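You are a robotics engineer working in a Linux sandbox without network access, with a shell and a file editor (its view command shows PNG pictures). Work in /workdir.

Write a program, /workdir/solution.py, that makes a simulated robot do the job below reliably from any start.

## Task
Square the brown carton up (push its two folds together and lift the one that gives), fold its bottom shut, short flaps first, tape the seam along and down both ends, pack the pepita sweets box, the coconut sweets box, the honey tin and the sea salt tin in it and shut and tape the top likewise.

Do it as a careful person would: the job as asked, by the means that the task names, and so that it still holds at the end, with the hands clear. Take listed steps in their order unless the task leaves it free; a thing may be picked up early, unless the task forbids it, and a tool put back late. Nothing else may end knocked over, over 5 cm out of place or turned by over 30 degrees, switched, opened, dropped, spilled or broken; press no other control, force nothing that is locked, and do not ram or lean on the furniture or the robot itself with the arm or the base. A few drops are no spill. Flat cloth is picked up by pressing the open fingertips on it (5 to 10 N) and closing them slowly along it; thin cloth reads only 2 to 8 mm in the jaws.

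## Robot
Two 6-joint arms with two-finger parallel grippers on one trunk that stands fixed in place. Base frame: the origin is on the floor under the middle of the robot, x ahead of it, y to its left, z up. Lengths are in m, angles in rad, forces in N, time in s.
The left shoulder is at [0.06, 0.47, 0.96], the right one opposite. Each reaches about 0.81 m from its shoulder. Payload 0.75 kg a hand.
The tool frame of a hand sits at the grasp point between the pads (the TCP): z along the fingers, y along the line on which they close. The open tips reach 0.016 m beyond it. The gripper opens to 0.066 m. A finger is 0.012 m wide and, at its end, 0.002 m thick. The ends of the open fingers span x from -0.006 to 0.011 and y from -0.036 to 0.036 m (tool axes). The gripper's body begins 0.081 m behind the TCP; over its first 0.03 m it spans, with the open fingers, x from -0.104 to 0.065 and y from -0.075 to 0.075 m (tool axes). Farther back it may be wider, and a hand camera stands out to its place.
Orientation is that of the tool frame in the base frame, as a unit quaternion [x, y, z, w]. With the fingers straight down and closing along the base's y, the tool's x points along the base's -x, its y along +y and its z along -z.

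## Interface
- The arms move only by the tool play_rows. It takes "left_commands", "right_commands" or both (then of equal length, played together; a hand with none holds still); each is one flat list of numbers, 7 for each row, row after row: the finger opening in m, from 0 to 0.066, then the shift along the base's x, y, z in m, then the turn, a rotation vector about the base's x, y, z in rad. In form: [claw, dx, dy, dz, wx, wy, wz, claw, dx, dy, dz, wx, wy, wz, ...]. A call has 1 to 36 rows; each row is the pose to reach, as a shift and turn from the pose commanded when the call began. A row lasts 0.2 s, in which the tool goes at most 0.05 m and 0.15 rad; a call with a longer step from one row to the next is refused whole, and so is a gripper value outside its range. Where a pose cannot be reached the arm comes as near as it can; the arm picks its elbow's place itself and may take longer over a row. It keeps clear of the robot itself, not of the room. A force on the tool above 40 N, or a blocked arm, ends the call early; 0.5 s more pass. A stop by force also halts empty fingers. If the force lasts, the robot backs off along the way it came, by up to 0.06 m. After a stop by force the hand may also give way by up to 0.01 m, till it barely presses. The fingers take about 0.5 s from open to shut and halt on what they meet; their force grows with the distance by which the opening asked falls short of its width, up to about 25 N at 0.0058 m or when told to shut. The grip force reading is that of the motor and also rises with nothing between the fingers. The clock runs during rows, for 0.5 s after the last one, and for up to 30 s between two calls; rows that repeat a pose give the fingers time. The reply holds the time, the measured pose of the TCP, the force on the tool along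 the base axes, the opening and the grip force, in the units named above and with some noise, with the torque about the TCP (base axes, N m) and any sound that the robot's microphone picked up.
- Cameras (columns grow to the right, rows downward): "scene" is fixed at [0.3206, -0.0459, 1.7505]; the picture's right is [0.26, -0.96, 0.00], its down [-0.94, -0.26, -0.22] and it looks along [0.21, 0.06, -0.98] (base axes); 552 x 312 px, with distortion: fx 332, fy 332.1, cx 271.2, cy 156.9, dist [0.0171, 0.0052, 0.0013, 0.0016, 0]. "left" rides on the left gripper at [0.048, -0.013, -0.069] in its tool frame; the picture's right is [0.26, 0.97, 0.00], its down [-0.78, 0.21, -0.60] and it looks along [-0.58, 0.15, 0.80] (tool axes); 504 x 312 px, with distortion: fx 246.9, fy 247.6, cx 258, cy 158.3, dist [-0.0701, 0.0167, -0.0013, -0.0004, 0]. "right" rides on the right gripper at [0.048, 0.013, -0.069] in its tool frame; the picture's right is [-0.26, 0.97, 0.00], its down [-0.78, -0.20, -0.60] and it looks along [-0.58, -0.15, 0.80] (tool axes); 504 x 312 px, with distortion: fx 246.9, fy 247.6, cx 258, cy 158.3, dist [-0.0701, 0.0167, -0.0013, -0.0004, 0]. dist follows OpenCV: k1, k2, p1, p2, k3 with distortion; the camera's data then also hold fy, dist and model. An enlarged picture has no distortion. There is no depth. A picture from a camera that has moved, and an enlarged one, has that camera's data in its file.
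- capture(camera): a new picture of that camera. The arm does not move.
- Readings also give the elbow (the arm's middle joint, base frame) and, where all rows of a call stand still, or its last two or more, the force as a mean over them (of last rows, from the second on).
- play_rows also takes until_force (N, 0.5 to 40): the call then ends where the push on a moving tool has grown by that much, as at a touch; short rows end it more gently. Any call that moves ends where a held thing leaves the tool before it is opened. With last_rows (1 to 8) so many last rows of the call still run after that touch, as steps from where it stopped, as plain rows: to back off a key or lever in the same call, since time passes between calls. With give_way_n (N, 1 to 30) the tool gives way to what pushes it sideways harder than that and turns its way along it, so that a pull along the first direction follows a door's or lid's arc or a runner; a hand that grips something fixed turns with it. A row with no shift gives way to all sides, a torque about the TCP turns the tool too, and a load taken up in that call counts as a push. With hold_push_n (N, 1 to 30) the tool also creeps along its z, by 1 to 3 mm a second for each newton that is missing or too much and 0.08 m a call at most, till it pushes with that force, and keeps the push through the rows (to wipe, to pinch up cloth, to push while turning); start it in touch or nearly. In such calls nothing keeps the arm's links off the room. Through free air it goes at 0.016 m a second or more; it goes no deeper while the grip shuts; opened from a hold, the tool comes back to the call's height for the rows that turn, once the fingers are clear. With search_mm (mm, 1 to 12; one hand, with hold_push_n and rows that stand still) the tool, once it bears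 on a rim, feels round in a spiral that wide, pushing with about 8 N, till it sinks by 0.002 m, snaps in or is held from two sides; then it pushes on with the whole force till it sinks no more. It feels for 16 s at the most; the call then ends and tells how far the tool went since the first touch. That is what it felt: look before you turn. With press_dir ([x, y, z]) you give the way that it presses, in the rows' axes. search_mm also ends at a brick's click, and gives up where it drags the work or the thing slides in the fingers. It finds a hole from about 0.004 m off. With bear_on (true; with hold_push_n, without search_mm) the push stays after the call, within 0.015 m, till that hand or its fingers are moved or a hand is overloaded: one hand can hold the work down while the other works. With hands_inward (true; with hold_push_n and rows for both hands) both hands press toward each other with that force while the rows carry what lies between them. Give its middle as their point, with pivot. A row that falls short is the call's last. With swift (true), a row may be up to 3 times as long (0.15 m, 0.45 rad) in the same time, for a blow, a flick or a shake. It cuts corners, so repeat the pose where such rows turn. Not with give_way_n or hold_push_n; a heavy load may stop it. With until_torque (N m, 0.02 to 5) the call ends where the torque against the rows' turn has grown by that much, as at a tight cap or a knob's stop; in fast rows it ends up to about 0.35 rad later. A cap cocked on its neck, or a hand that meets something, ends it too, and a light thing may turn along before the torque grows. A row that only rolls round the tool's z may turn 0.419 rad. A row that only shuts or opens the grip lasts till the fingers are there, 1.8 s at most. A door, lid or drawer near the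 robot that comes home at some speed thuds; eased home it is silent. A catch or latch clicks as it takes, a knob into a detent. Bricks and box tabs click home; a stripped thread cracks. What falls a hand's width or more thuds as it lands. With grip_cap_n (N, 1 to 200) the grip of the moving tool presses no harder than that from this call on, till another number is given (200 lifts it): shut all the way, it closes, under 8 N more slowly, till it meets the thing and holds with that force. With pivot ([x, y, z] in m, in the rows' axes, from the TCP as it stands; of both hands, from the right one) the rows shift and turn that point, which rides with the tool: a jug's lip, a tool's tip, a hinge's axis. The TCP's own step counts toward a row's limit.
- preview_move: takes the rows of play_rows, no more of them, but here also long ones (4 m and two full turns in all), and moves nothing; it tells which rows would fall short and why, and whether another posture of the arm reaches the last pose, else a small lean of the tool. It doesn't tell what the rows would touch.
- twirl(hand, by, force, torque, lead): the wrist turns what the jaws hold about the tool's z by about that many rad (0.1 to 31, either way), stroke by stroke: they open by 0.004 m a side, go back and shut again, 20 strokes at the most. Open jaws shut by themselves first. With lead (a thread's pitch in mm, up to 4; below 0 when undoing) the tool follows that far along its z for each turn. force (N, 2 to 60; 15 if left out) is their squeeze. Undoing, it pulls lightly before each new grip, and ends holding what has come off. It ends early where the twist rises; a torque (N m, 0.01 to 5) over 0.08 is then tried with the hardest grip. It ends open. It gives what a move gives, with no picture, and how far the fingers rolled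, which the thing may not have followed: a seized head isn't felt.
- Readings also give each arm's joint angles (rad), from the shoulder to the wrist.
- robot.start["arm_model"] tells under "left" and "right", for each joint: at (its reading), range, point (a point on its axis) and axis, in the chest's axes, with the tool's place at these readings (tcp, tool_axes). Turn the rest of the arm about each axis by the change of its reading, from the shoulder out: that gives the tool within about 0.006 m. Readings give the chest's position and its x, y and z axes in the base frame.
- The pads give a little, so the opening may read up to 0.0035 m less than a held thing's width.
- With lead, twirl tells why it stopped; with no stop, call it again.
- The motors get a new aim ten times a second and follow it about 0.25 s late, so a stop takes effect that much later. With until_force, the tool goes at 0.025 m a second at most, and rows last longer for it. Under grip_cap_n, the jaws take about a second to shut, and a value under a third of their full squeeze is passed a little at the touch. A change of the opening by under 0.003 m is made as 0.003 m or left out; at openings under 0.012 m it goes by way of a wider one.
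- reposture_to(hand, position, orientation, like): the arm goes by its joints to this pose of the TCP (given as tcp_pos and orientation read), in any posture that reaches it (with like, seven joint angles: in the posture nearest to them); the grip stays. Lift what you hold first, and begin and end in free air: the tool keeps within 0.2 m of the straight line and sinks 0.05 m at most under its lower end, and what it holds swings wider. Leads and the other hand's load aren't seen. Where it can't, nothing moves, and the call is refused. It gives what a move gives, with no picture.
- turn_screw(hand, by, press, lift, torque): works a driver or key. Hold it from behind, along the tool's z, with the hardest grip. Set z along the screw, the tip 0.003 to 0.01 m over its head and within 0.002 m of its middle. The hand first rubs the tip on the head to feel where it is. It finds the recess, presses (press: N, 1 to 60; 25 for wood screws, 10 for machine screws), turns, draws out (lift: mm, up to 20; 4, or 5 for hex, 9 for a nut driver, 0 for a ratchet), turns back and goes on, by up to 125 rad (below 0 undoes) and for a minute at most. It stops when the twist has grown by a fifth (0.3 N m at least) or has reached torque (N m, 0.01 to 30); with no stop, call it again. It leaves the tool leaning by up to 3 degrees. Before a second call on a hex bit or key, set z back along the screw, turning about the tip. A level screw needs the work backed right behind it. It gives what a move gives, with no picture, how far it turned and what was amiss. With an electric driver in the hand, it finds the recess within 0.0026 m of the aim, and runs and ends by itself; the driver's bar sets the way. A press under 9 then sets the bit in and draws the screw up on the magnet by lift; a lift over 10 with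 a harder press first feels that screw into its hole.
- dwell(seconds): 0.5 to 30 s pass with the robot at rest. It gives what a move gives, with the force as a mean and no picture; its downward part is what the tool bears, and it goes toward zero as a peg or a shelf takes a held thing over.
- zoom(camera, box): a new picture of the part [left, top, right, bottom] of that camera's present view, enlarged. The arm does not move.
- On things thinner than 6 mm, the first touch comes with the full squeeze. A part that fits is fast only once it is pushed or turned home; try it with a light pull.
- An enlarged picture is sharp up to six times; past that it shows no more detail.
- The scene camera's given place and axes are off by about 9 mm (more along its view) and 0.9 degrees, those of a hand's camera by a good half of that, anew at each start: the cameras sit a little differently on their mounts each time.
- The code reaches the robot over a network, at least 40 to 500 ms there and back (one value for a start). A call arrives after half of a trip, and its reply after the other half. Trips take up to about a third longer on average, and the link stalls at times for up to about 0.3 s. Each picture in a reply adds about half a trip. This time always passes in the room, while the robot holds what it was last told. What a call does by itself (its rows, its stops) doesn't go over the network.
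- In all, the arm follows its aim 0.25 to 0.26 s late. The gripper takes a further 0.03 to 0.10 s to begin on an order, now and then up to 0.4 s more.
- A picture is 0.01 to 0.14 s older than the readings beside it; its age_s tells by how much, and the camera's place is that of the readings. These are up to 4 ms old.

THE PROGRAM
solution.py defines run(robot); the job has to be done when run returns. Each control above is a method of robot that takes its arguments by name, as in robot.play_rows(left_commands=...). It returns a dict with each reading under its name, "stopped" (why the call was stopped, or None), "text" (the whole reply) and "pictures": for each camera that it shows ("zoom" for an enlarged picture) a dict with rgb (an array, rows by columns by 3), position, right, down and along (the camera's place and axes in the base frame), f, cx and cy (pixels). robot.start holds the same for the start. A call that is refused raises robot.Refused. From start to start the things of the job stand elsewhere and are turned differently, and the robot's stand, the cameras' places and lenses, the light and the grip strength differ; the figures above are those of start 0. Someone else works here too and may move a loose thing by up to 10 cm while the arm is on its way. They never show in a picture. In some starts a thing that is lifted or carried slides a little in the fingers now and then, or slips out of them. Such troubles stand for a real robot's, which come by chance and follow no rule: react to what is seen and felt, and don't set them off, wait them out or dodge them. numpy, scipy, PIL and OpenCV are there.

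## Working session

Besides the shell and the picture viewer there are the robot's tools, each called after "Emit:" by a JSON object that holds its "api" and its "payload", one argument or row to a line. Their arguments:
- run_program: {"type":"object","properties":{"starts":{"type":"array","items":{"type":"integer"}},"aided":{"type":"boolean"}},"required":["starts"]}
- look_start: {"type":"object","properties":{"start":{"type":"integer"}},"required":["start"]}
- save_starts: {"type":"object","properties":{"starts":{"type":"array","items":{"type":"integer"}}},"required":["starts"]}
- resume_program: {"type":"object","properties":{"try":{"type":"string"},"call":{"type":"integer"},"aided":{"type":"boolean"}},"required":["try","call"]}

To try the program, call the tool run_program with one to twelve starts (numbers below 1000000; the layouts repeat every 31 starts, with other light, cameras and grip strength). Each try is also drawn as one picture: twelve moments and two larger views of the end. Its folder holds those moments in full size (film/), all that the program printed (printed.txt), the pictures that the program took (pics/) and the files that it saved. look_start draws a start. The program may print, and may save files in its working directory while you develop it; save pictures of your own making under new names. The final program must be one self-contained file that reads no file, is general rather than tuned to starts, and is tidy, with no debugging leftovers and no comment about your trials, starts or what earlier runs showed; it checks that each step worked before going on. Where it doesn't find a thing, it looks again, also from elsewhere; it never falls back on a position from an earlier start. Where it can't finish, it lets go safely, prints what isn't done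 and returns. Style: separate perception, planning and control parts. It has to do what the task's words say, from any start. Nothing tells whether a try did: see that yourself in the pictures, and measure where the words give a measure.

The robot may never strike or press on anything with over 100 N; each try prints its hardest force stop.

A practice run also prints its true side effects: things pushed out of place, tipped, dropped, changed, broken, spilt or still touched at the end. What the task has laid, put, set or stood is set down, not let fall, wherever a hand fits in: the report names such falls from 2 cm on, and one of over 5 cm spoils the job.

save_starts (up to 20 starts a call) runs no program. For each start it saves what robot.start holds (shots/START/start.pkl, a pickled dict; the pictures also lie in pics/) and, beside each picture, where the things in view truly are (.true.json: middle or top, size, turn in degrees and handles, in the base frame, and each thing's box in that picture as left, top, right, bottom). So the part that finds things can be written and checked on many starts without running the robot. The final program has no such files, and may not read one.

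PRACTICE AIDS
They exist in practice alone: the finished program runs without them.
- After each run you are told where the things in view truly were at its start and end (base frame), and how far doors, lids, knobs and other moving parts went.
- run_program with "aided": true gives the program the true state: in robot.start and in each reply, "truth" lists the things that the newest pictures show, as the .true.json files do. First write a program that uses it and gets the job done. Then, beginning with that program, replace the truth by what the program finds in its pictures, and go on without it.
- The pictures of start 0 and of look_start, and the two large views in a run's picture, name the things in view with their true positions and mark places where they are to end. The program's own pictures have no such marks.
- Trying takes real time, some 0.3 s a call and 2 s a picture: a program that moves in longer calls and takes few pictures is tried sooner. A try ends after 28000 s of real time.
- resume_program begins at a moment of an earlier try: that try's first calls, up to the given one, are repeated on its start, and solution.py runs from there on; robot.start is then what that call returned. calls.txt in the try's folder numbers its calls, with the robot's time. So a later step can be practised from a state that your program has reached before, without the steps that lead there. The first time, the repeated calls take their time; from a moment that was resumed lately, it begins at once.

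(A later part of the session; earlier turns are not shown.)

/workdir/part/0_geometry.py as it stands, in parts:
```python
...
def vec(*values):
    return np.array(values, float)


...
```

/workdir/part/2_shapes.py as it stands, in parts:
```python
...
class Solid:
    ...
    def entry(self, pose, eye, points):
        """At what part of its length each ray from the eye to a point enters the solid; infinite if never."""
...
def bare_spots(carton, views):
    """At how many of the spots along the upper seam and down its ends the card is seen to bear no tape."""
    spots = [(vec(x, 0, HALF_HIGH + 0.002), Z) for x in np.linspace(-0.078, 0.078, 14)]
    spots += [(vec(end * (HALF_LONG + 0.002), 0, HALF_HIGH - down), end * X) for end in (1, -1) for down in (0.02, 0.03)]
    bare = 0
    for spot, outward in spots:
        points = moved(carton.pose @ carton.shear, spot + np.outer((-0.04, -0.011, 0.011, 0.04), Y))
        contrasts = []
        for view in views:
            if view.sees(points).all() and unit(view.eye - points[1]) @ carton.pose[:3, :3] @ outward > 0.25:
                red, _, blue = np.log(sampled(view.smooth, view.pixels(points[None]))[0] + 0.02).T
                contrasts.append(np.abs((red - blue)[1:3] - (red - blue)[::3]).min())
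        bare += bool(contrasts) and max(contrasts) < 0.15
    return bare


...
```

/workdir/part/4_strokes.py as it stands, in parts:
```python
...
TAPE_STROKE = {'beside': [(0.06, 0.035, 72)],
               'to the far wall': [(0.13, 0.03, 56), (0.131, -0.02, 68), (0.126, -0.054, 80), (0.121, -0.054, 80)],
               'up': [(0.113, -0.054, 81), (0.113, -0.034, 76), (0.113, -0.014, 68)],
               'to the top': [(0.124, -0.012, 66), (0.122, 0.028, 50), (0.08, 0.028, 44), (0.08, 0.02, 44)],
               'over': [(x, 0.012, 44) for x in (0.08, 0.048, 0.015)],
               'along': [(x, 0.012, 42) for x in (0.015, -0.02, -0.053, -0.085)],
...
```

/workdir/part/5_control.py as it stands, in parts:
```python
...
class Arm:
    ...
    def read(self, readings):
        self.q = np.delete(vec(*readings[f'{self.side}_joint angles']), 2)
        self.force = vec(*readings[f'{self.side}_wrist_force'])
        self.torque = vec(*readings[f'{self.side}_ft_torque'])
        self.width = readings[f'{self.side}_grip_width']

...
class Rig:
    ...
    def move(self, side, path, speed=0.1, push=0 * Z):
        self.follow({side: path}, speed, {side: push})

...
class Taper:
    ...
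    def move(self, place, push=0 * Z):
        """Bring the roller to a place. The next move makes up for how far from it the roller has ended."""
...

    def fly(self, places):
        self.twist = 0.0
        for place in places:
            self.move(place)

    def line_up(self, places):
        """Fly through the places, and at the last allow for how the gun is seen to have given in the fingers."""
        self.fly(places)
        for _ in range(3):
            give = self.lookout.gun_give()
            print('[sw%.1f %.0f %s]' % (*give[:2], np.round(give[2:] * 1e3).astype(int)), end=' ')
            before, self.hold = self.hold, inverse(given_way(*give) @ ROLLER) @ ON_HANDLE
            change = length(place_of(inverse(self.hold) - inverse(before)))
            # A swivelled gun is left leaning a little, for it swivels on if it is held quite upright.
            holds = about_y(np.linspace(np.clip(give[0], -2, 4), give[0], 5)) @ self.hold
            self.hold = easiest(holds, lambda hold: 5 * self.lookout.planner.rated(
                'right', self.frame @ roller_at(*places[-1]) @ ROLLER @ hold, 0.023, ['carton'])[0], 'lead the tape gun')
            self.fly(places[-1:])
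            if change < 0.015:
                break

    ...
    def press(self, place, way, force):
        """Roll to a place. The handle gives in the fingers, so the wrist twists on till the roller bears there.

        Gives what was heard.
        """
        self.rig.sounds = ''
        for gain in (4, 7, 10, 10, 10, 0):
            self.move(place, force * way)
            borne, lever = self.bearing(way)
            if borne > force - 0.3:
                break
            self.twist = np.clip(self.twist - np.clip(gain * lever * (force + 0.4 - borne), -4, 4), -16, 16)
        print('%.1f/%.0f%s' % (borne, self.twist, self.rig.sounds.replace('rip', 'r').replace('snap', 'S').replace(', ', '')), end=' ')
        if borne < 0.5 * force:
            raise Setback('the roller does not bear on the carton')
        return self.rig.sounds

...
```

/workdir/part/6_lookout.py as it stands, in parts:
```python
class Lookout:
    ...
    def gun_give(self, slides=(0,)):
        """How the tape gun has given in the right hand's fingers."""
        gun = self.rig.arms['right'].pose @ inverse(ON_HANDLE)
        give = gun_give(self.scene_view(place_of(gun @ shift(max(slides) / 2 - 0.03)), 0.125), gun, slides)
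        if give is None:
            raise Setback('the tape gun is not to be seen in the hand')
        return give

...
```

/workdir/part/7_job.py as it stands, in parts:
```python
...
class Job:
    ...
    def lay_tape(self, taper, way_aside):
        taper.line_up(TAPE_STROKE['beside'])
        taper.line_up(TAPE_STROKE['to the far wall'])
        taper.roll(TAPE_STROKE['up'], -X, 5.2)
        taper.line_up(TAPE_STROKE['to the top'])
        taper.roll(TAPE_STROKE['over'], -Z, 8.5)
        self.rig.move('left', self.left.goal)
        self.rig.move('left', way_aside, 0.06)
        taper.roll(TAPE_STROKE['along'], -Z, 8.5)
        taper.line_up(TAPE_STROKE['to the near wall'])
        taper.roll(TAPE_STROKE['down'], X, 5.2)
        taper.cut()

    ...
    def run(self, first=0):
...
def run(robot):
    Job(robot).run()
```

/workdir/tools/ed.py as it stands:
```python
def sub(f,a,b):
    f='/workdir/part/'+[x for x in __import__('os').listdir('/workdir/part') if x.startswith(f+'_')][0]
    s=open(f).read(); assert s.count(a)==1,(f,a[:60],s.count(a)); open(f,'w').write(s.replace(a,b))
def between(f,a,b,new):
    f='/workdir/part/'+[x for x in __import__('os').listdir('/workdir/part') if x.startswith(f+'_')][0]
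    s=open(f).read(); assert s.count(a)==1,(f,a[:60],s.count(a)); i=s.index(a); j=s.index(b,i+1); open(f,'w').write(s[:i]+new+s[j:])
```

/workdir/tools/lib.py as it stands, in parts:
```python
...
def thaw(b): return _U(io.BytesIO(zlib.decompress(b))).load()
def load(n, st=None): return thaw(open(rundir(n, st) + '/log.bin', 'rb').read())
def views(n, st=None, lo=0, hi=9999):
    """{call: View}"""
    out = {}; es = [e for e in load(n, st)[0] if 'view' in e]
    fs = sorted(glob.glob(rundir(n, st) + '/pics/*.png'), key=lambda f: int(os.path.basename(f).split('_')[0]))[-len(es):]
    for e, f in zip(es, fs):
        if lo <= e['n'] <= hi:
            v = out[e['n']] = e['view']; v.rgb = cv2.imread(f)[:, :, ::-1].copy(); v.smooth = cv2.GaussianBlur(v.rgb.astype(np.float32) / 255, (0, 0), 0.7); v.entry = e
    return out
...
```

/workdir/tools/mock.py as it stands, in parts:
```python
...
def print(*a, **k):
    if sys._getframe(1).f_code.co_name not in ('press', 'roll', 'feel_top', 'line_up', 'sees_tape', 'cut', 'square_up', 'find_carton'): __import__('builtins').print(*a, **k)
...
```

```bash
cd /workdir && cat tools/gunsum.py; python3 tools/gunsum.py 82/4 82/6 82/8 82/10 79/14 79/18 79/9 81/1 2>&1 | cut -c1-260; sed -n 255,300p part/2_shapes.py
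```

```text
#!/usr/bin/env python3
import subprocess,sys,re
for r in sys.argv[1:]:
    out=subprocess.run(['python3','/workdir/tools/guntrace.py',r,'200','2000'],capture_output=True,text=True).stdout
    print('==',r); prev=None; seg=[]
    def flush():
        if not seg: return
        k=seg[0][1]
        if k=='press': print('P%d:y%d..%d,sw%d>%d,%s'%(seg[0][0],min(s[3] for s in seg),max(s[3] for s in seg),seg[0][5],seg[-1][5],''.join(s[6] for s in seg)),end=' ')
        elif k=='bear_gun': print('B'+'/'.join(str(s[5]) for s in seg),end=' ')
        elif k=='grasp': print('\n ',end='')
    for l in out.splitlines():
        m=re.match(r'(\d+) (\S*) ?roller \[(-?\d+) (-?\d+) (-?\d+)\] pitch \S+ sw (\S+)',l)
        if not m: continue
        e=(int(m[1]),m[2],int(m[3]),int(m[4]),int(m[5]),int(m[6]),'r'*('rip' in l)+'S'*('snap' in l))
        if seg and e[1]!=seg[0][1]: flush(); seg=[]
        seg.append(e)
    flush(); print()
== 82/4

 B2 P335:y4..7,sw2>4,rr P351:y-7..1,sw4>4,rrrr P359:y-3..-1,sw4>4,rrr P370:y-3..9,sw3>4,rrS B5/0/-1 
 B2 P884:y8..12,sw3>4,rrSr P899:y0..4,sw6>5,rrr P909:y0..3,sw5>5,rrr P920:y-6..-1,sw4>3,rrrSS B5/5/1/1 
 
== 82/6

 B3 P321:y0..5,sw3>4,rr P334:y-1..3,sw5>3,rrrr P342:y-4..1,sw4>4,rrr P353:y-17..-7,sw3>1,rrrS B0/0 
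 B3 P858:y1..3,sw3>5,rrr P870:y-4..0,sw5>5,rrrr P878:y-5..1,sw5>4,rrr P890:y-9..-2,sw4>2,rrrrS B2/3/0/-1 
 
== 82/8

 B3 P323:y-1..8,sw4>6,rr P347:y-8..1,sw5>2,rrr P359:y-9..-6,sw2>3,rrr P371:y6..15,sw3>6, P387:y-4..10,sw5>6,rrS B6/1/0 
 B3 P895:y6..11,sw3>6,rrSrrr P919:y-3..1,sw6>6,rrr P929:y-4..-2,sw5>5,rrr P943:y-8..5,sw4>6,rrrSS B5/5/1/1 
 
== 82/10

 B3 P320:y2..9,sw4>6,rr P344:y-7..0,sw7>5,rrr P355:y-13..-6,sw4>4,rrr P371:y0..12,sw3>5,rrS B5/4/0/1 
== 79/14

 B3 P353:y3..7,sw3>4,rr P367:y-3..-1,sw5>5,rrr P375:y-3..0,sw4>4,rrrr P387:y0..9,sw2>3,rrrrS B4/0/-1 
 B2 P898:y10..18,sw6>7,rSrSrSr P915:y-3..1,sw7>7,rrr P924:y-5..-1,sw6>7,rrr P936:y-8..-4,sw3>3,rrrSS B5/5/1/1 
 
== 79/18
P318:y0..4,sw4>5,rr P333:y-2..0,sw4>5,rrr P344:y0..2,sw4>5,rrr P355:y-17..-11,sw1>0,rrS 
 B2 P817:y8..14,sw4>6,rrSrSrr P832:y-6..1,sw7>6,rrr P842:y-7..-2,sw5>6,rrr P853:y-14..-8,sw3>5,rrrrSS B5/5/0/1 
 
== 79/9

 B1 P478:y-1..8,sw2>3,rr P494:y-2..0,sw4>4,rrr P503:y0..2,sw4>5,rrr P515:y-14..-2,sw2>3,rrrS B4/0/0 
 B4 P1020:y10..18,sw6>10,rrSr P1044:y-6..-2,sw9>9,rrrr P1053:y-6..-3,sw9>9,rrr P1067:y-2..6,sw9>9,rrrSS B8/7/1/2 
 
== 81/1

IN_FINGERS = shift(-0.045, -0.018)


def given_way(swivel, tilt, *slide):
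    """How the tape gun's pose changes as it gives in the fingers."""
    return IN_FINGERS @ shift(*slide) @ about_y(swivel) @ about_z(tilt) @ inverse(IN_FINGERS)


def covered(row_sums, pixels):
    """The sum of an image over the pixels' convex hull, from the image's running sums along its rows."""
    hull = cv2.convexHull(pixels.astype(np.float32))
    sides = np.roll(hull, -1, 0) - hull
    return sampled(row_sums, hull + sides * np.linspace(0.0125, 0.9875, 40)[:, None]).mean(1) @ sides[:, 0, 1]


def gun_give(view, gun, slides=(0,)):
    """The numbers for given_way that put the held tape gun's handle and roll on their colours in the picture.

    They are sought from each of the given slides along the handle.
    """
    red, tape, hand = map(view.colour, ('red', 'tape', 'black'))
    scores = red - 0.5 + 0.35 * hand * (1 - red), 0.2 * (tape - 0.5 + 0.5 * np.maximum(hand, red) * (1 - tape))
    pixel_area = (1000 * length(place_of(gun) - view.eye) / view.focal[0]) ** 2
    row_sums = np.cumsum(np.float32(pixel_area) * np.array(scores), 2)
    row_sums[:, [0, -1]] = 0
    handle, roll = (moved(pose, solid.corners) for solid, pose in TAPE_GUN[1::2])
    handle[:, 0] = np.minimum(handle[:, 0], IN_FINGERS[0, 3] - 0.01)
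    spread = vec(12, 2.5, 0.004 + max(slides) / 3, 0.002, 0.002)

    def misfit(scaled):
        pose = gun @ given_way(*scaled * spread)
        return 8 * scaled @ scaled - sum(covered(sums, view.pixels(moved(pose, corners)))
                                         for sums, corners in zip(row_sums, (handle, roll)))

    starts = np.array(list(itertools.product(range(-14, 35, 2), (0, -4, -8), slides, [0], [0]))) / spread
    start = min(starts, key=misfit)
    best = minimize(misfit, start, method='Nelder-Mead', options={
        'initial_simplex': np.vstack([start, start + np.diag([0.15, 0.7, 0.7, 0.7, 0.7])]), 'xatol': 0.02, 'fatol': 0.3})
    return best.x * spread if best.fun < -100 else None


def gun_slide(view, gun):
    """How far the tape gun has slid at the least, as the holding hand's own camera shows by the handle's end."""
    pixels = np.mgrid[8:view.size[0]:16, 8:view.size[1]:16].reshape(2, -1).T
    points = moved(view.pose, np.c_[view.slopes(pixels), np.ones(len(pixels))])
    red = sampled(view.colour('red'), pixels[None])[0]
```

```bash
cd /workdir && ls -la runs/082_start8/film; python3 tools/guntrace.py 82/8 885 960 | cut -c1-110; python3 tools/guntrace.py 79/14 895 915 | cut -c1-110
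```

```text
total 2828
drwxr-xr-x 2 agent agent   4096 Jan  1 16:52 .
drwxr-xr-x 4 agent agent   4096 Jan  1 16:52 ..
-rw-r--r-- 1 agent agent 262602 Jan  1  1970 00_0s.png
-rw-r--r-- 1 agent agent 241682 Jan  1  1970 01_41s.png
-rw-r--r-- 1 agent agent 241491 Jan  1  1970 02_101s.png
-rw-r--r-- 1 agent agent 241573 Jan  1  1970 03_155s.png
-rw-r--r-- 1 agent agent 234362 Jan  1  1970 04_229s.png
-rw-r--r-- 1 agent agent 239084 Jan  1  1970 05_325s.png
-rw-r--r-- 1 agent agent 230799 Jan  1  1970 06_503s.png
-rw-r--r-- 1 agent agent 227232 Jan  1  1970 07_694s.png
-rw-r--r-- 1 agent agent 233345 Jan  1  1970 08_856s.png
-rw-r--r-- 1 agent agent 233015 Jan  1  1970 09_1000s.png
-rw-r--r-- 1 agent agent 223338 Jan  1  1970 10_1233s.png
-rw-r--r-- 1 agent agent 254262 Jan  1  1970 11_1409s.png
886 fly roller [56 7 38] pitch 73 sw 2 tl -0 cart [0 0 0] 90 f[-2 -2 -4] FT87
888 fly roller [68 -5 35] pitch 72 sw 2 tl -0 cart [0 0 0] 90 f[3 2 -6] FT87
889 fly roller [133 -3 41] pitch 56 sw 3 tl -1 cart [0 0 0] 90 f[-2 0 -4] FT87
890 fly roller [136 -4 -12] pitch 68 sw 3 tl -0 cart [0 0 0] 90 f[-4 -1 -3] FT87
891 fly roller [132 -4 -46] pitch 79 sw 3 tl -0 cart [0 0 0] 90 f[-4 -1 -3] FT87
892 fly roller [126 -2 -53] pitch 80 sw 3 tl -1 cart [0 0 0] 90 f[4 2 -5] FT87
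894 fly roller [125 -3 -53] pitch 80 sw 2 tl -1 cart [0 0 0] 90 f[0 -1 -6] FT87
895 press roller [117 11 -46] pitch 79 sw 3 tl 1 cart [0 0 0] 90 f[6 1 -7] FT87
896 press roller [118 6 -47] pitch 78 sw 4 tl 4 cart [0 0 0] 90 f[6 1 -6] FT87
897 press roller [116 7 -47] pitch 79 sw 5 tl 5 cart [0 0 0] 90 f[8 0 -5] FT87
898 press roller [117 8 -47] pitch 79 sw 6 tl 9 cart [0 0 0] 90 f[4 -1 -4] FT87 rip
899 press roller [117 9 -47] pitch 79 sw 6 tl 11 cart [0 0 0] 90 f[0 -1 -4] FT87
900 press roller [117 9 -49] pitch 80 sw 6 tl 13 cart [0 0 0] 90 f[2 -2 -3] FT87
901 press roller [118 6 -42] pitch 75 sw 5 tl 13 cart [0 0 0] 90 f[7 0 -6] FT87 snap, rip, snap, rip
902 press roller [118 6 -37] pitch 75 sw 5 tl 14 cart [0 0 -1] 90 f[5 0 -6] FT87 rip
903 press roller [117 7 -33] pitch 76 sw 5 tl 14 cart [0 0 -1] 90 f[5 -1 -6] FT87
904 press roller [118 11 -31] pitch 75 sw 6 tl 14 cart [0 0 -1] 90 f[6 -1 -4] FT87
905 press roller [115 11 -31] pitch 76 sw 5 tl 14 cart [0 0 -1] 90 f[4 -1 -3] FT87
906 press roller [116 10 -33] pitch 75 sw 6 tl 14 cart [0 0 -1] 90 f[5 0 -3] FT87
907 press roller [118 6 -24] pitch 67 sw 6 tl 15 cart [0 0 -1] 90 f[9 0 -5] FT87 rip
908 press roller [116 7 -17] pitch 68 sw 5 tl 15 cart [0 0 -1] 90 f[4 -1 -5] FT87 rip
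909 press roller [116 8 -16] pitch 68 sw 5 tl 14 cart [0 0 -1] 90 f[4 -1 -6] FT87
910 press roller [116 8 -16] pitch 68 sw 5 tl 14 cart [0 0 -1] 90 f[3 -2 -5] FT87
911 press roller [117 8 -15] pitch 67 sw 5 tl 15 cart [0 0 -1] 90 f[4 -1 -5] FT87
912 press roller [117 11 -15] pitch 67 sw 6 tl 15 cart [0 0 -1] 90 f[5 0 -6] FT87
913 fly roller [130 9 -14] pitch 65 sw 7 tl -1 cart [0 0 -1] 90 f[-3 -1 -3] FT87
914 fly roller [126 13 24] pitch 50 sw 7 tl -1 cart [0 0 -1] 90 f[2 2 -5] FT86 snap
915 fly roller [85 12 31] pitch 44 sw 7 tl -1 cart [0 0 -1] 90 f[3 1 -6] FT86
916 fly roller [87 11 30] pitch 44 sw 7 tl -1 cart [0 0 -1] 90 f[0 1 -3] FT86
918 fly roller [85 2 17] pitch 45 sw 7 tl -1 cart [0 0 -1] 90 f[3 0 -5] FT86
919 press roller [87 0 15] pitch 43 sw 6 tl 0 cart [0 0 -1] 90 f[-1 0 2] rip
920 press roller [87 1 14] pitch 43 sw 6 tl 1 cart [0 0 -1] 90 f[0 0 3]
921 press roller [87 1 14] pitch 43 sw 6 tl 2 cart [0 0 -1] 90 f[0 0 3]
922 press roller [87 1 14] pitch 43 sw 6 tl 3 cart [0 0 -1] 90 f[1 1 4]
923 press roller [58 -3 13] pitch 43 sw 7 tl 4 cart [0 0 -1] 90 f[2 1 1] rip
924 press roller [53 -2 14] pitch 44 sw 6 tl 3 cart [0 0 -1] 90 f[2 1 1]
925 press roller [21 -3 14] pitch 44 sw 5 tl 4 cart [0 0 -1] 90 f[2 1 2] rip
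926 press roller [22 -3 14] pitch 43 sw 6 tl 5 cart [0 0 -1] 90 f[1 0 1]
927 lay_tape roller [21 -3 14] pitch 43 sw 5 tl 5 cart [0 0 -1] 90 f[1 0 1]
928 lay_tape roller [21 -3 14] pitch 43 sw 5 tl 5 cart [0 0 -1] 90 f[0 -1 0]
929 press roller [21 -3 14] pitch 42 sw 5 tl 5 cart [0 0 -1] 90 f[1 -1 2]
930 press roller [20 -3 13] pitch 42 sw 5 tl 5 cart [0 0 -1] 90 f[0 0 3]
931 press roller [-10 -4 14] pitch 42 sw 5 tl 6 cart [0 0 -1] 90 f[2 1 0] rip
932 press roller [-11 -4 14] pitch 42 sw 5 tl 5 cart [0 0 -1] 90 f[2 0 0]
933 press roller [-12 -4 14] pitch 42 sw 5 tl 6 cart [0 0 -1] 90 f[2 1 1]
934 press roller [-45 -2 14] pitch 42 sw 6 tl 6 cart [0 0 -1] 90 f[2 0 2] rip
935 press roller [-78 -2 14] pitch 42 sw 6 tl 6 cart [0 0 -1] 90 f[2 1 0] rip
936 press roller [-78 -2 14] pitch 42 sw 5 tl 7 cart [0 0 -1] 90 f[1 2 2]
937 fly roller [-85 -4 14] pitch 42 sw 5 tl -1 cart [0 0 -1] 90 f[1 1 -6]
938 fly roller [-118 1 16] pitch 36 sw 6 tl -1 cart [0 0 -1] 90 f[0 0 -3]
939 fly roller [-120 -1 -8] pitch 34 sw 6 tl -1 cart [0 0 -1] 90 f[0 0 -2]
940 fly roller [-114 2 -8] pitch 35 sw 6 tl -1 cart [0 0 -1] 90 f[-1 -2 -2]
942 fly roller [-119 3 -11] pitch 35 sw 6 tl -1 cart [0 0 -1] 90 f[1 0 -6]
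943 press roller [-115 -8 -21] pitch 40 sw 4 tl -6 cart [0 0 -1] 90 f[-2 0 -6] rip
944 press roller [-115 -5 -17] pitch 40 sw 5 tl -7 cart [0 0 -1] 90 f[-2 0 -6]
945 press roller [-115 -2 -15] pitch 40 sw 5 tl -10 cart [0 0 -1] 90 f[-2 0 -6]
946 press roller [-115 -1 -13] pitch 39 sw 5 tl -11 cart [0 0 -1] 90 f[-2 -1 -6]
947 press roller [-113 4 -13] pitch 39 sw 6 tl -14 cart [0 0 -1] 90 f[-4 -1 -3]
948 press roller [-114 2 -19] pitch 38 sw 6 tl -14 cart [0 0 -1] 90 f[-4 2 -2]
949 press roller [-113 1 -47] pitch 39 sw 7 tl -15 cart [0 0 -1] 90 f[-4 2 -2] rip
950 press roller [-114 1 -65] pitch 41 sw 7 tl -16 cart [0 0 -1] 90 f[-4 -1 -2]
951 press roller [-113 2 -64] pitch 40 sw 6 tl -16 cart [0 0 -1] 90 f[-5 0 -4] snap, rip
952 press roller [-118 5 -59] pitch 54 sw 7 tl -16 cart [0 0 -1] 90 f[-5 0 -4] snap
953 press roller [-116 5 -58] pitch 53 sw 7 tl -17 cart [0 0 -1] 90 f[-5 1 -2]
954 press roller [-117 5 -59] pitch 53 sw 6 tl -17 cart [0 0 -1] 90 f[-6 0 1]
955 press roller [-115 3 -60] pitch 52 sw 6 tl -17 cart [0 0 -1] 90 f[-8 2 0]
956 fly roller [-167 -1 -75] pitch 67 sw 6 tl -9 cart [0 0 -1] 90 f[1 2 -6]
957 fly roller [-164 0 40] pitch 64 sw 6 tl -9 cart [0 0 -1] 90 f[0 0 -6]
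958 tape_sea roller [-164 0 41] pitch 64 sw 6 tl -9 cart [0 0 -1] 90 f[1 -1 -6]
959 bear_gun roller [114 -475 -24] pitch 71 sw 5 tl -4 cart [0 0 -1] 90 f[0 1 -4]
960 bear_gun roller [180 -601 -66] pitch 72 sw 5 tl -3 cart [0 0 -1] 90 f[-2 1 -4]
895 fly roller [126 2 -59] pitch 81 sw 4 tl -1 cart [0 0 0] 90 f[5 1 -6] FT87
897 fly roller [124 3 -53] pitch 81 sw 4 tl -2 cart [0 0 0] 90 f[4 1 -6] FT87
898 press roller [117 18 -51] pitch 79 sw 6 tl 1 cart [0 0 0] 90 f[8 0 -6] FT87
899 press roller [118 12 -49] pitch 80 sw 6 tl 1 cart [0 0 0] 90 f[8 2 -5] FT87 rip, snap, rip
900 press roller [118 10 -50] pitch 80 sw 6 tl 3 cart [0 0 0] 90 f[8 1 -5] FT87 snap, rip
901 press roller [117 12 -50] pitch 80 sw 7 tl 4 cart [0 0 0] 90 f[7 1 -4] FT87
902 press roller [117 10 -51] pitch 80 sw 6 tl 5 cart [0 0 0] 90 f[5 0 -4] FT87
903 press roller [117 11 -35] pitch 76 sw 7 tl 5 cart [0 0 0] 90 f[9 0 -6] FT87 snap, rip
904 press roller [116 10 -35] pitch 76 sw 7 tl 6 cart [0 0 0] 90 f[5 -2 -6] FT87
905 press roller [116 14 -13] pitch 69 sw 7 tl 6 cart [0 0 0] 90 f[9 1 -5] FT87 rip
906 press roller [116 14 -12] pitch 68 sw 7 tl 7 cart [0 0 0] 90 f[8 1 -6] FT87
907 fly roller [131 12 -9] pitch 66 sw 8 tl -0 cart [0 0 0] 90 f[-3 -2 -4] FT87
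908 fly roller [133 17 28] pitch 50 sw 8 tl -0 cart [0 0 0] 90 f[4 2 -5] FT87 snap
909 fly roller [91 15 34] pitch 43 sw 8 tl -0 cart [0 0 0] 90 f[3 1 -4] FT87
910 fly roller [92 15 31] pitch 43 sw 8 tl -0 cart [0 0 0] 90 f[0 0 -3] FT87
912 fly roller [87 1 18] pitch 44 sw 8 tl -1 cart [0 0 0] 90 f[3 1 -6] FT87
914 fly roller [85 1 19] pitch 44 sw 8 tl -1 cart [0 0 0] 90 f[0 0 -6] FT87
915 press roller [87 -1 13] pitch 44 sw 7 tl -1 cart [0 0 0] 90 f[0 -1 1] rip
```

View /workdir/runs/082_start8/film.png

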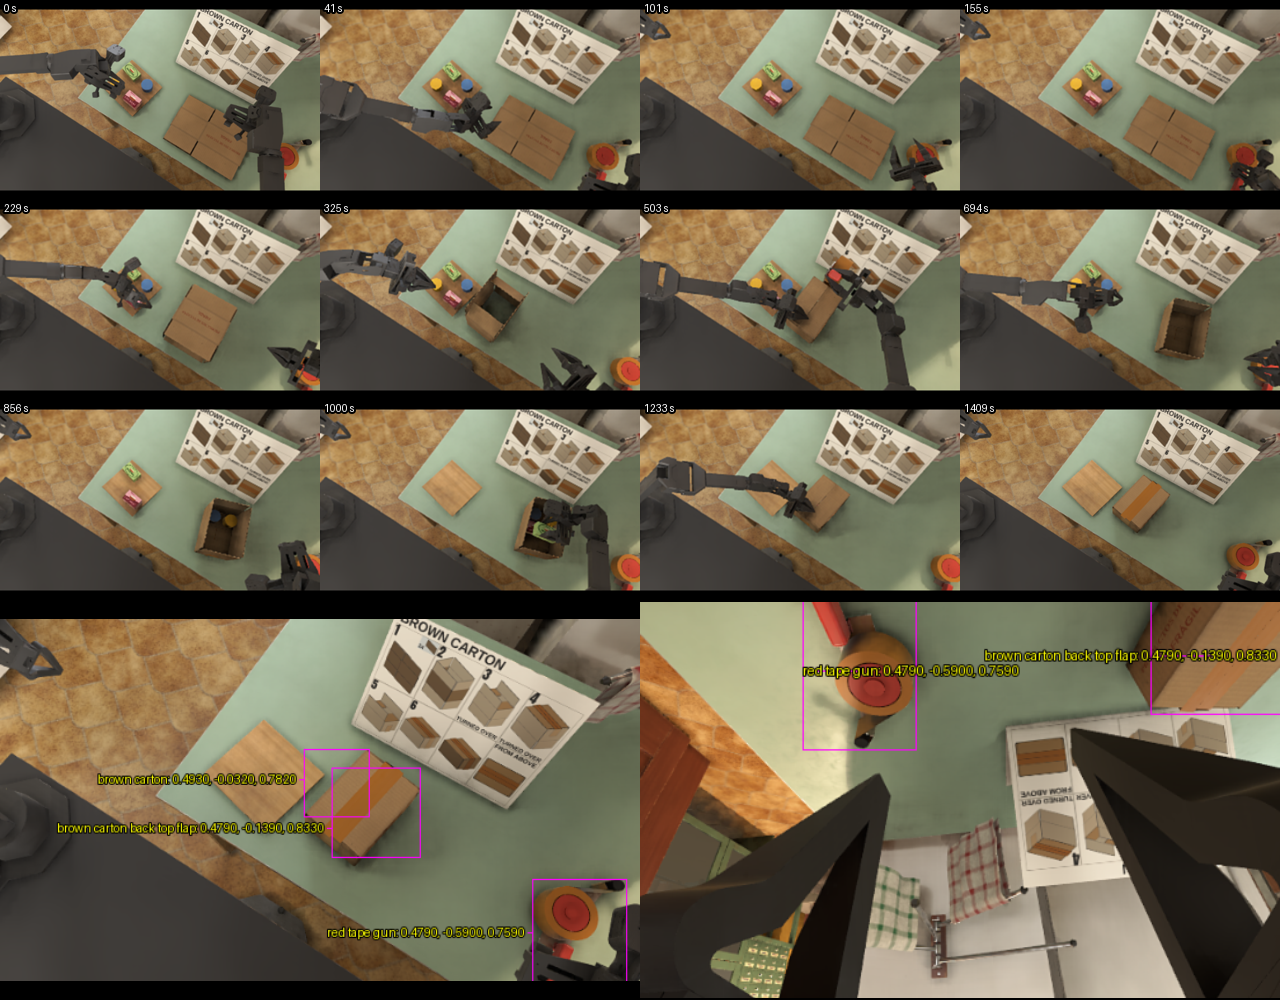

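```bash
cd /workdir && python3 tools/tapes.py 82/8 82/4 82/6 2>&1 | tail -3
```

```text
(no output)
```

View /tmp/v.png

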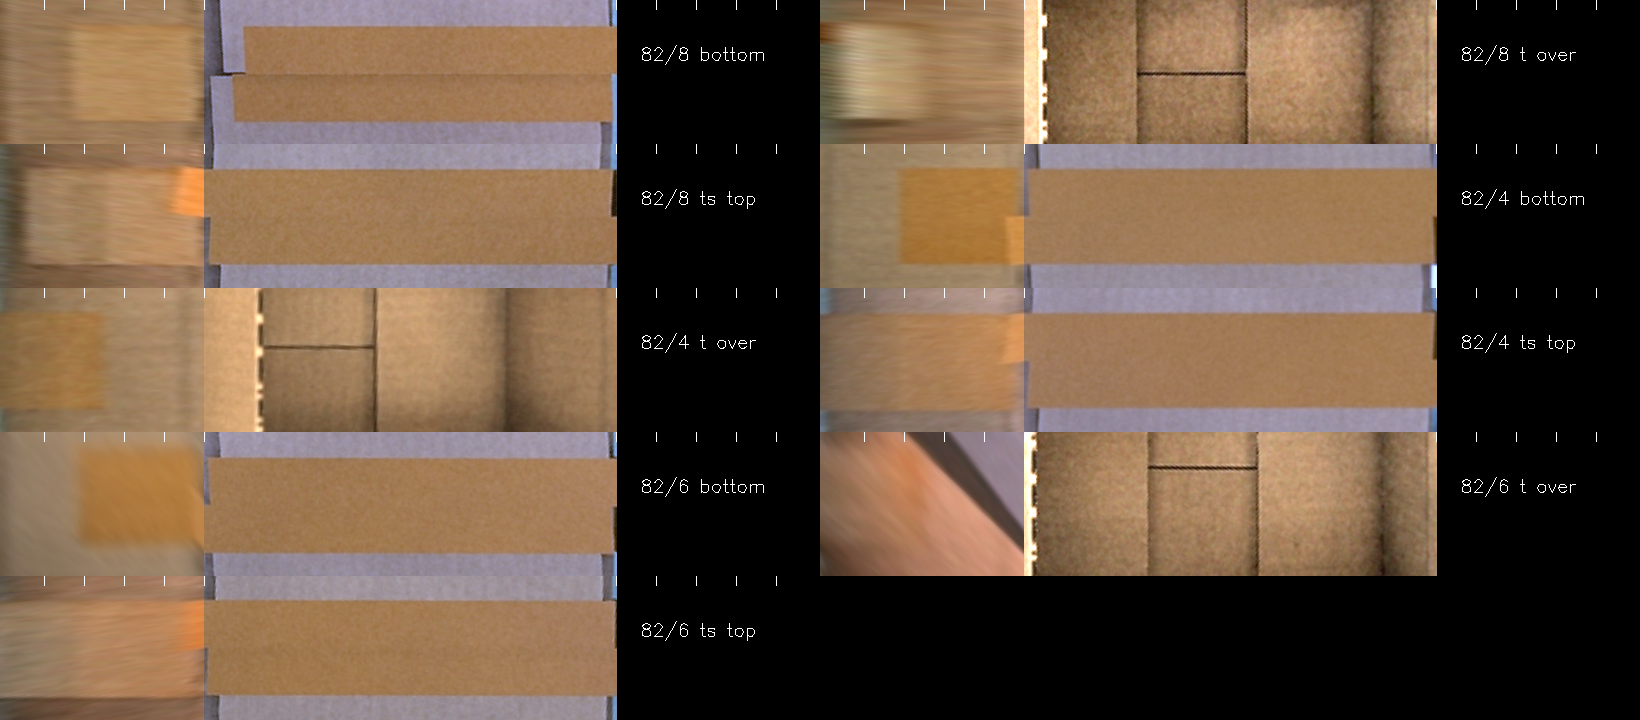

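```bash
cd /workdir && cat > /tmp/fl.py <<'E'
import subprocess,sys,re
for r in sys.argv[1:]:
    out=subprocess.run(['python3','/workdir/tools/guntrace.py',r,'200','2000'],capture_output=True,text=True).stdout
    L=[]
    for l in out.splitlines():
        m=re.match(r'(\d+) (\S*) ?roller \[(-?\d+) (-?\d+) (-?\d+)\] pitch (\S+) sw (\S+) tl (\S+)',l)
        if m: L.append((int(m[1]),m[2],int(m[3]),int(m[4]),int(m[5]),int(m[6]),int(m[7]),int(m[8]),'r'*('rip' in l)+'S'*('snap' in l)))
    for i in range(1,len(L)):
        if L[i][1]=='fly' and L[i-1][1]=='press' and L[i-1][2]>100:
            j=i-1
            while L[j][1]=='press': j-=1
            print(r,L[i][0],'rips',[(e[3],e[4]) for e in L[j+1:i] if 'r' in e[8]],'end',L[i-1][2:5],'tl',L[i-1][7],'fly',*['%d,%d,%d/p%d%s'%(*e[2:6],e[8]) for e in L[i:i+4]])
E
python3 /tmp/fl.py 82/4 82/6 82/8 82/10 79/14 79/18 79/9 78/1 78/3 78/18 78/14 2>&1 | cut -c1-240
```

```text
82/4 345 rips [(4, -39), (7, -17)] end (110, 6, -17) tl 11 fly 124,13,-13/p66 123,12,23/p51 82,10,28/p44 81,10,24/p44
82/4 893 rips [(10, -51), (8, -37), (9, -13)] end (117, 9, -13) tl 10 fly 129,15,-9/p66 128,16,22/p51 86,15,29/p45 87,15,28/p44
82/6 328 rips [(0, -34), (0, -14)] end (113, 1, -13) tl 3 fly 125,2,-5/p65 124,4,27/p50 83,3,32/p43 83,2,28/p43
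82/6 864 rips [(2, -46), (1, -30), (3, -9)] end (115, 1, -8) tl 2 fly 124,1,-2/p67 122,3,28/p51 83,2,34/p44 82,4,31/p44
82/8 341 rips [(2, -41), (6, -21)] end (114, 8, -19) tl 15 fly 125,-1,-19/p66 124,2,23/p50S 83,3,27/p44 83,-1,24/p44
82/8 913 rips [(8, -47), (6, -42), (6, -37), (6, -24), (7, -17)] end (117, 11, -15) tl 15 fly 130,9,-14/p65 126,13,24/p50S 85,12,31/p44 87,11,30/p44
82/10 338 rips [(2, -43), (6, -26)] end (113, 7, -23) tl 13 fly 129,3,-19/p65 128,5,17/p50 89,5,28/p44 89,3,23/p44
79/14 361 rips [(3, -34), (7, -12)] end (112, 4, -12) tl 4 fly 122,6,-6/p66 126,9,25/p50 84,9,32/p44 82,9,28/p44
79/14 907 rips [(12, -49), (10, -50), (11, -35), (14, -13)] end (116, 14, -12) tl 7 fly 131,12,-9/p66 133,17,28/p50S 91,15,34/p43 92,15,31/p43
79/18 327 rips [(2, -36), (1, -16)] end (113, 1, -16) tl 8 fly 127,3,-10/p66 124,5,26/p50 82,4,31/p45 83,4,26/p44
79/18 826 rips [(10, -49), (10, -50), (12, -48), (8, -34), (14, -11)] end (118, 14, -11) tl 7 fly 128,14,-10/p66 129,14,27/p51S 86,14,32/p45 87,15,27/p44
79/9 488 rips [(3, -39), (-1, -16)] end (113, 2, -13) tl 12 fly 123,7,-16/p66 125,10,20/p50 82,8,25/p45 83,10,26/p44
79/9 1036 rips [(12, -53), (10, -47), (15, -22)] end (116, 18, -22) tl 14 fly 129,15,-20/p66 127,19,17/p51 88,16,25/p45 88,16,24/p45
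78/1 324 rips [] end (112, -30, -41) tl 3 fly 133,-27,-35/p74 135,-24,-62/p78 133,-43,-54/p79 111,-29,-72/p80
78/1 338 rips [] end (110, -33, -24) tl 7 fly 132,-4,-17/p67 133,-6,-43/p75 146,-11,-51/p72 116,8,-45/p73
78/1 354 rips [(-9, -43), (-3, -29)] end (111, -2, -26) tl 4 fly 155,-4,-11/p60S 152,-3,30/p45 110,-3,35/p38 107,-4,31/p39
78/1 469 rips [(-1, -47), (-3, -34), (-5, -11)] end (115, -4, -11) tl 3 fly 125,3,-4/p67 125,1,24/p51 81,-2,27/p45 79,1,25/p45
78/1 715 rips [(3, -35), (0, -12)] end (115, 1, -12) tl 0 fly 130,0,-6/p65 131,-1,24/p50 85,-2,29/p44 86,2,24/p44
78/1 805 rips [(-8, -31), (-7, -13)] end (117, -7, -12) tl 3 fly 127,25,-4/p67 125,23,24/p51S 82,25,28/p45 83,24,27/p44
78/3 328 rips [(-8, -30), (-11, -12)] end (111, -13, -12) tl 1 fly 120,-11,-6/p65 118,-8,27/p50 77,-9,31/p44 77,-10,27/p43
78/3 503 rips [(-12, -31), (-10, -9)] end (110, -10, -9) tl 1 fly 123,-6,1/p64 121,-8,29/p49 77,-10,31/p43 78,-8,31/p43
78/3 1053 rips [(2, -50), (-1, -30), (-2, -8)] end (117, -2, -8) tl 1 fly 129,3,1/p65 126,-1,26/p50 83,4,31/p44 82,2,30/p43
78/18 323 rips [(-10, -36), (-9, -12)] end (111, -9, -12) tl 7 fly 127,-5,-11/p65 127,-8,27/p49S 84,-6,31/p43 84,-5,26/p42
78/18 467 rips [(-4, -36), (-4, -11)] end (113, -4, -11) tl 8 fly 129,1,-9/p64 132,-2,31/p48S 87,2,34/p41 85,2,28/p41
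78/18 614 rips [(-4, -37), (-3, -13)] end (113, -3, -13) tl 8 fly 130,1,-9/p64 130,2,32/p48S 84,0,30/p42 84,2,26/p42
78/18 738 rips [] end (110, -20, -46) tl 6 fly 138,16,-43/p72 139,11,-66/p77 125,145,-53/p78 88,165,-65/p81
78/18 844 rips [] end (110, -21, -46) tl 6 fly 139,15,-43/p72 140,16,-67/p77 141,15,34/p77 141,13,35/p77
78/14 357 rips [(-2, -48)] end (112, 0, -44) tl 9 fly 123,4,-30/p75 126,2,-54/p79S 121,-5,-56/p81 110,-1,-56/p80
78/14 371 rips [(1, -35), (2, -15)] end (112, 2, -14) tl 13 fly 123,3,-8/p66 122,5,24/p50 77,2,26/p45 79,2,24/p44
78/14 536 rips [(-1, -49), (-5, -30), (-3, -10)] end (112, -5, -10) tl 4 fly 120,-2,-2/p66 121,2,26/p51 78,-2,31/p44 77,1,26/p44
78/14 696 rips [(-5, -50), (-5, -34), (-5, -14)] end (109, -5, -14) tl 3 fly 121,-5,-4/p66 123,-2,27/p50 79,-2,30/p44 79,-4,28/p43
```

```bash
cd /workdir && rm -rf backup/part_082 && cp -r part backup/part_082 && cat > /tmp/e.py <<'E'
exec(open('/workdir/tools/ed.py').read())
sub('4', "'to the top': [(0.124, -0.012, 66), (0.122, 0.028, 50), (0.08, 0.028, 44), (0.08, 0.02, 44)],",
 "'to the top': [(0.122, -0.009, 67), (0.12, 0.009, 64), (0.109, 0.023, 58), (0.08, 0.026, 44), (0.08, 0.02, 44)],")
sub('4', "(0.113, -0.014, 68)]", "(0.113, -0.013, 68)]")
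sub('5', """    def fly(self, places):
        self.twist = 0.0
        for place in places:
            self.move(place)

    def line_up(self, places):
        \"\"\"Fly through the places, and at the last allow for how the gun is seen to have given in the fingers.\"\"\"
""", """    def fly(self, places, joined_on=True):
        \"\"\"Lead the roller through the air. Tape that is still joined on must not snap meanwhile.\"\"\"
        self.twist, self.rig.sounds = 0.0, ''
        for place in places:
            self.move(place)
        self.unbroken &= not (joined_on and 'snap' in self.rig.sounds)
        print('FS' * ('snap' in self.rig.sounds), end='')

    def line_up(self, places, swivel=0.0):
        \"\"\"Fly through the places, and at the last allow for the gun's give as it is seen and for the swivel to come.\"\"\"
""")
sub('5', "            give = self.lookout.gun_give()\n", "            give = self.lookout.gun_give() + vec(swivel, 0, 0, 0, 0)\n")
sub('5', """        self.rig.sounds = ''
        self.fly(TAPE_STROKE['off'])
        print('off', self.rig.sounds)
""", """        self.fly(TAPE_STROKE['off'], joined_on=False)
""")
sub('7', "taper.line_up(TAPE_STROKE['to the far wall'])", "taper.line_up(TAPE_STROKE['to the far wall'], swivel=1.3)")
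sub('2', "np.linspace(-0.078, 0.078, 14)", "np.linspace(-0.091, 0.091, 31)")
E
python3 /tmp/e.py; cat > /tmp/b.py <<'E'
exec(open('/workdir/tools/lib.py').read())
for a in sys.argv[1:]:
    r,st=map(int,a.split('/')); log,marks=load(r,st); V=views(r,st)
    for e in log:
        if any('tape its' in x or x=='sealed' for x in e.get('tags',[])):
            n=e['n']; c=thaw(marks[n])[0].carton
            vs=[v for m,v in V.items() if n-26<m<=n and 'sees_tape' in v.entry['where']]
            for v in vs: v.screens=[]
            print(a,n,len(vs),bare_spots(c,vs))
E
tools/mk; python3 /tmp/b.py 82/4 82/6 82/8 82/10 81/1; grep -n "def joined" -A3 part/*.py
```

```text
82/4 405 3 0
82/4 958 3 0
82/6 386 3 0
82/6 924 3 0
82/8 422 3 1
82/8 979 3 0
82/10 405 3 0
81/1 476 3 0
part/4_strokes.py:13:def joined(*paths):
part/4_strokes.py-14-    return np.concatenate([np.reshape(path, (-1, 4, 4)) for path in paths])
part/4_strokes.py-15-
part/4_strokes.py-16-
```

```bash
cd /workdir; tools/dryall | grep -v ' OK$'; tools/mk
```

```text
(no output)
```

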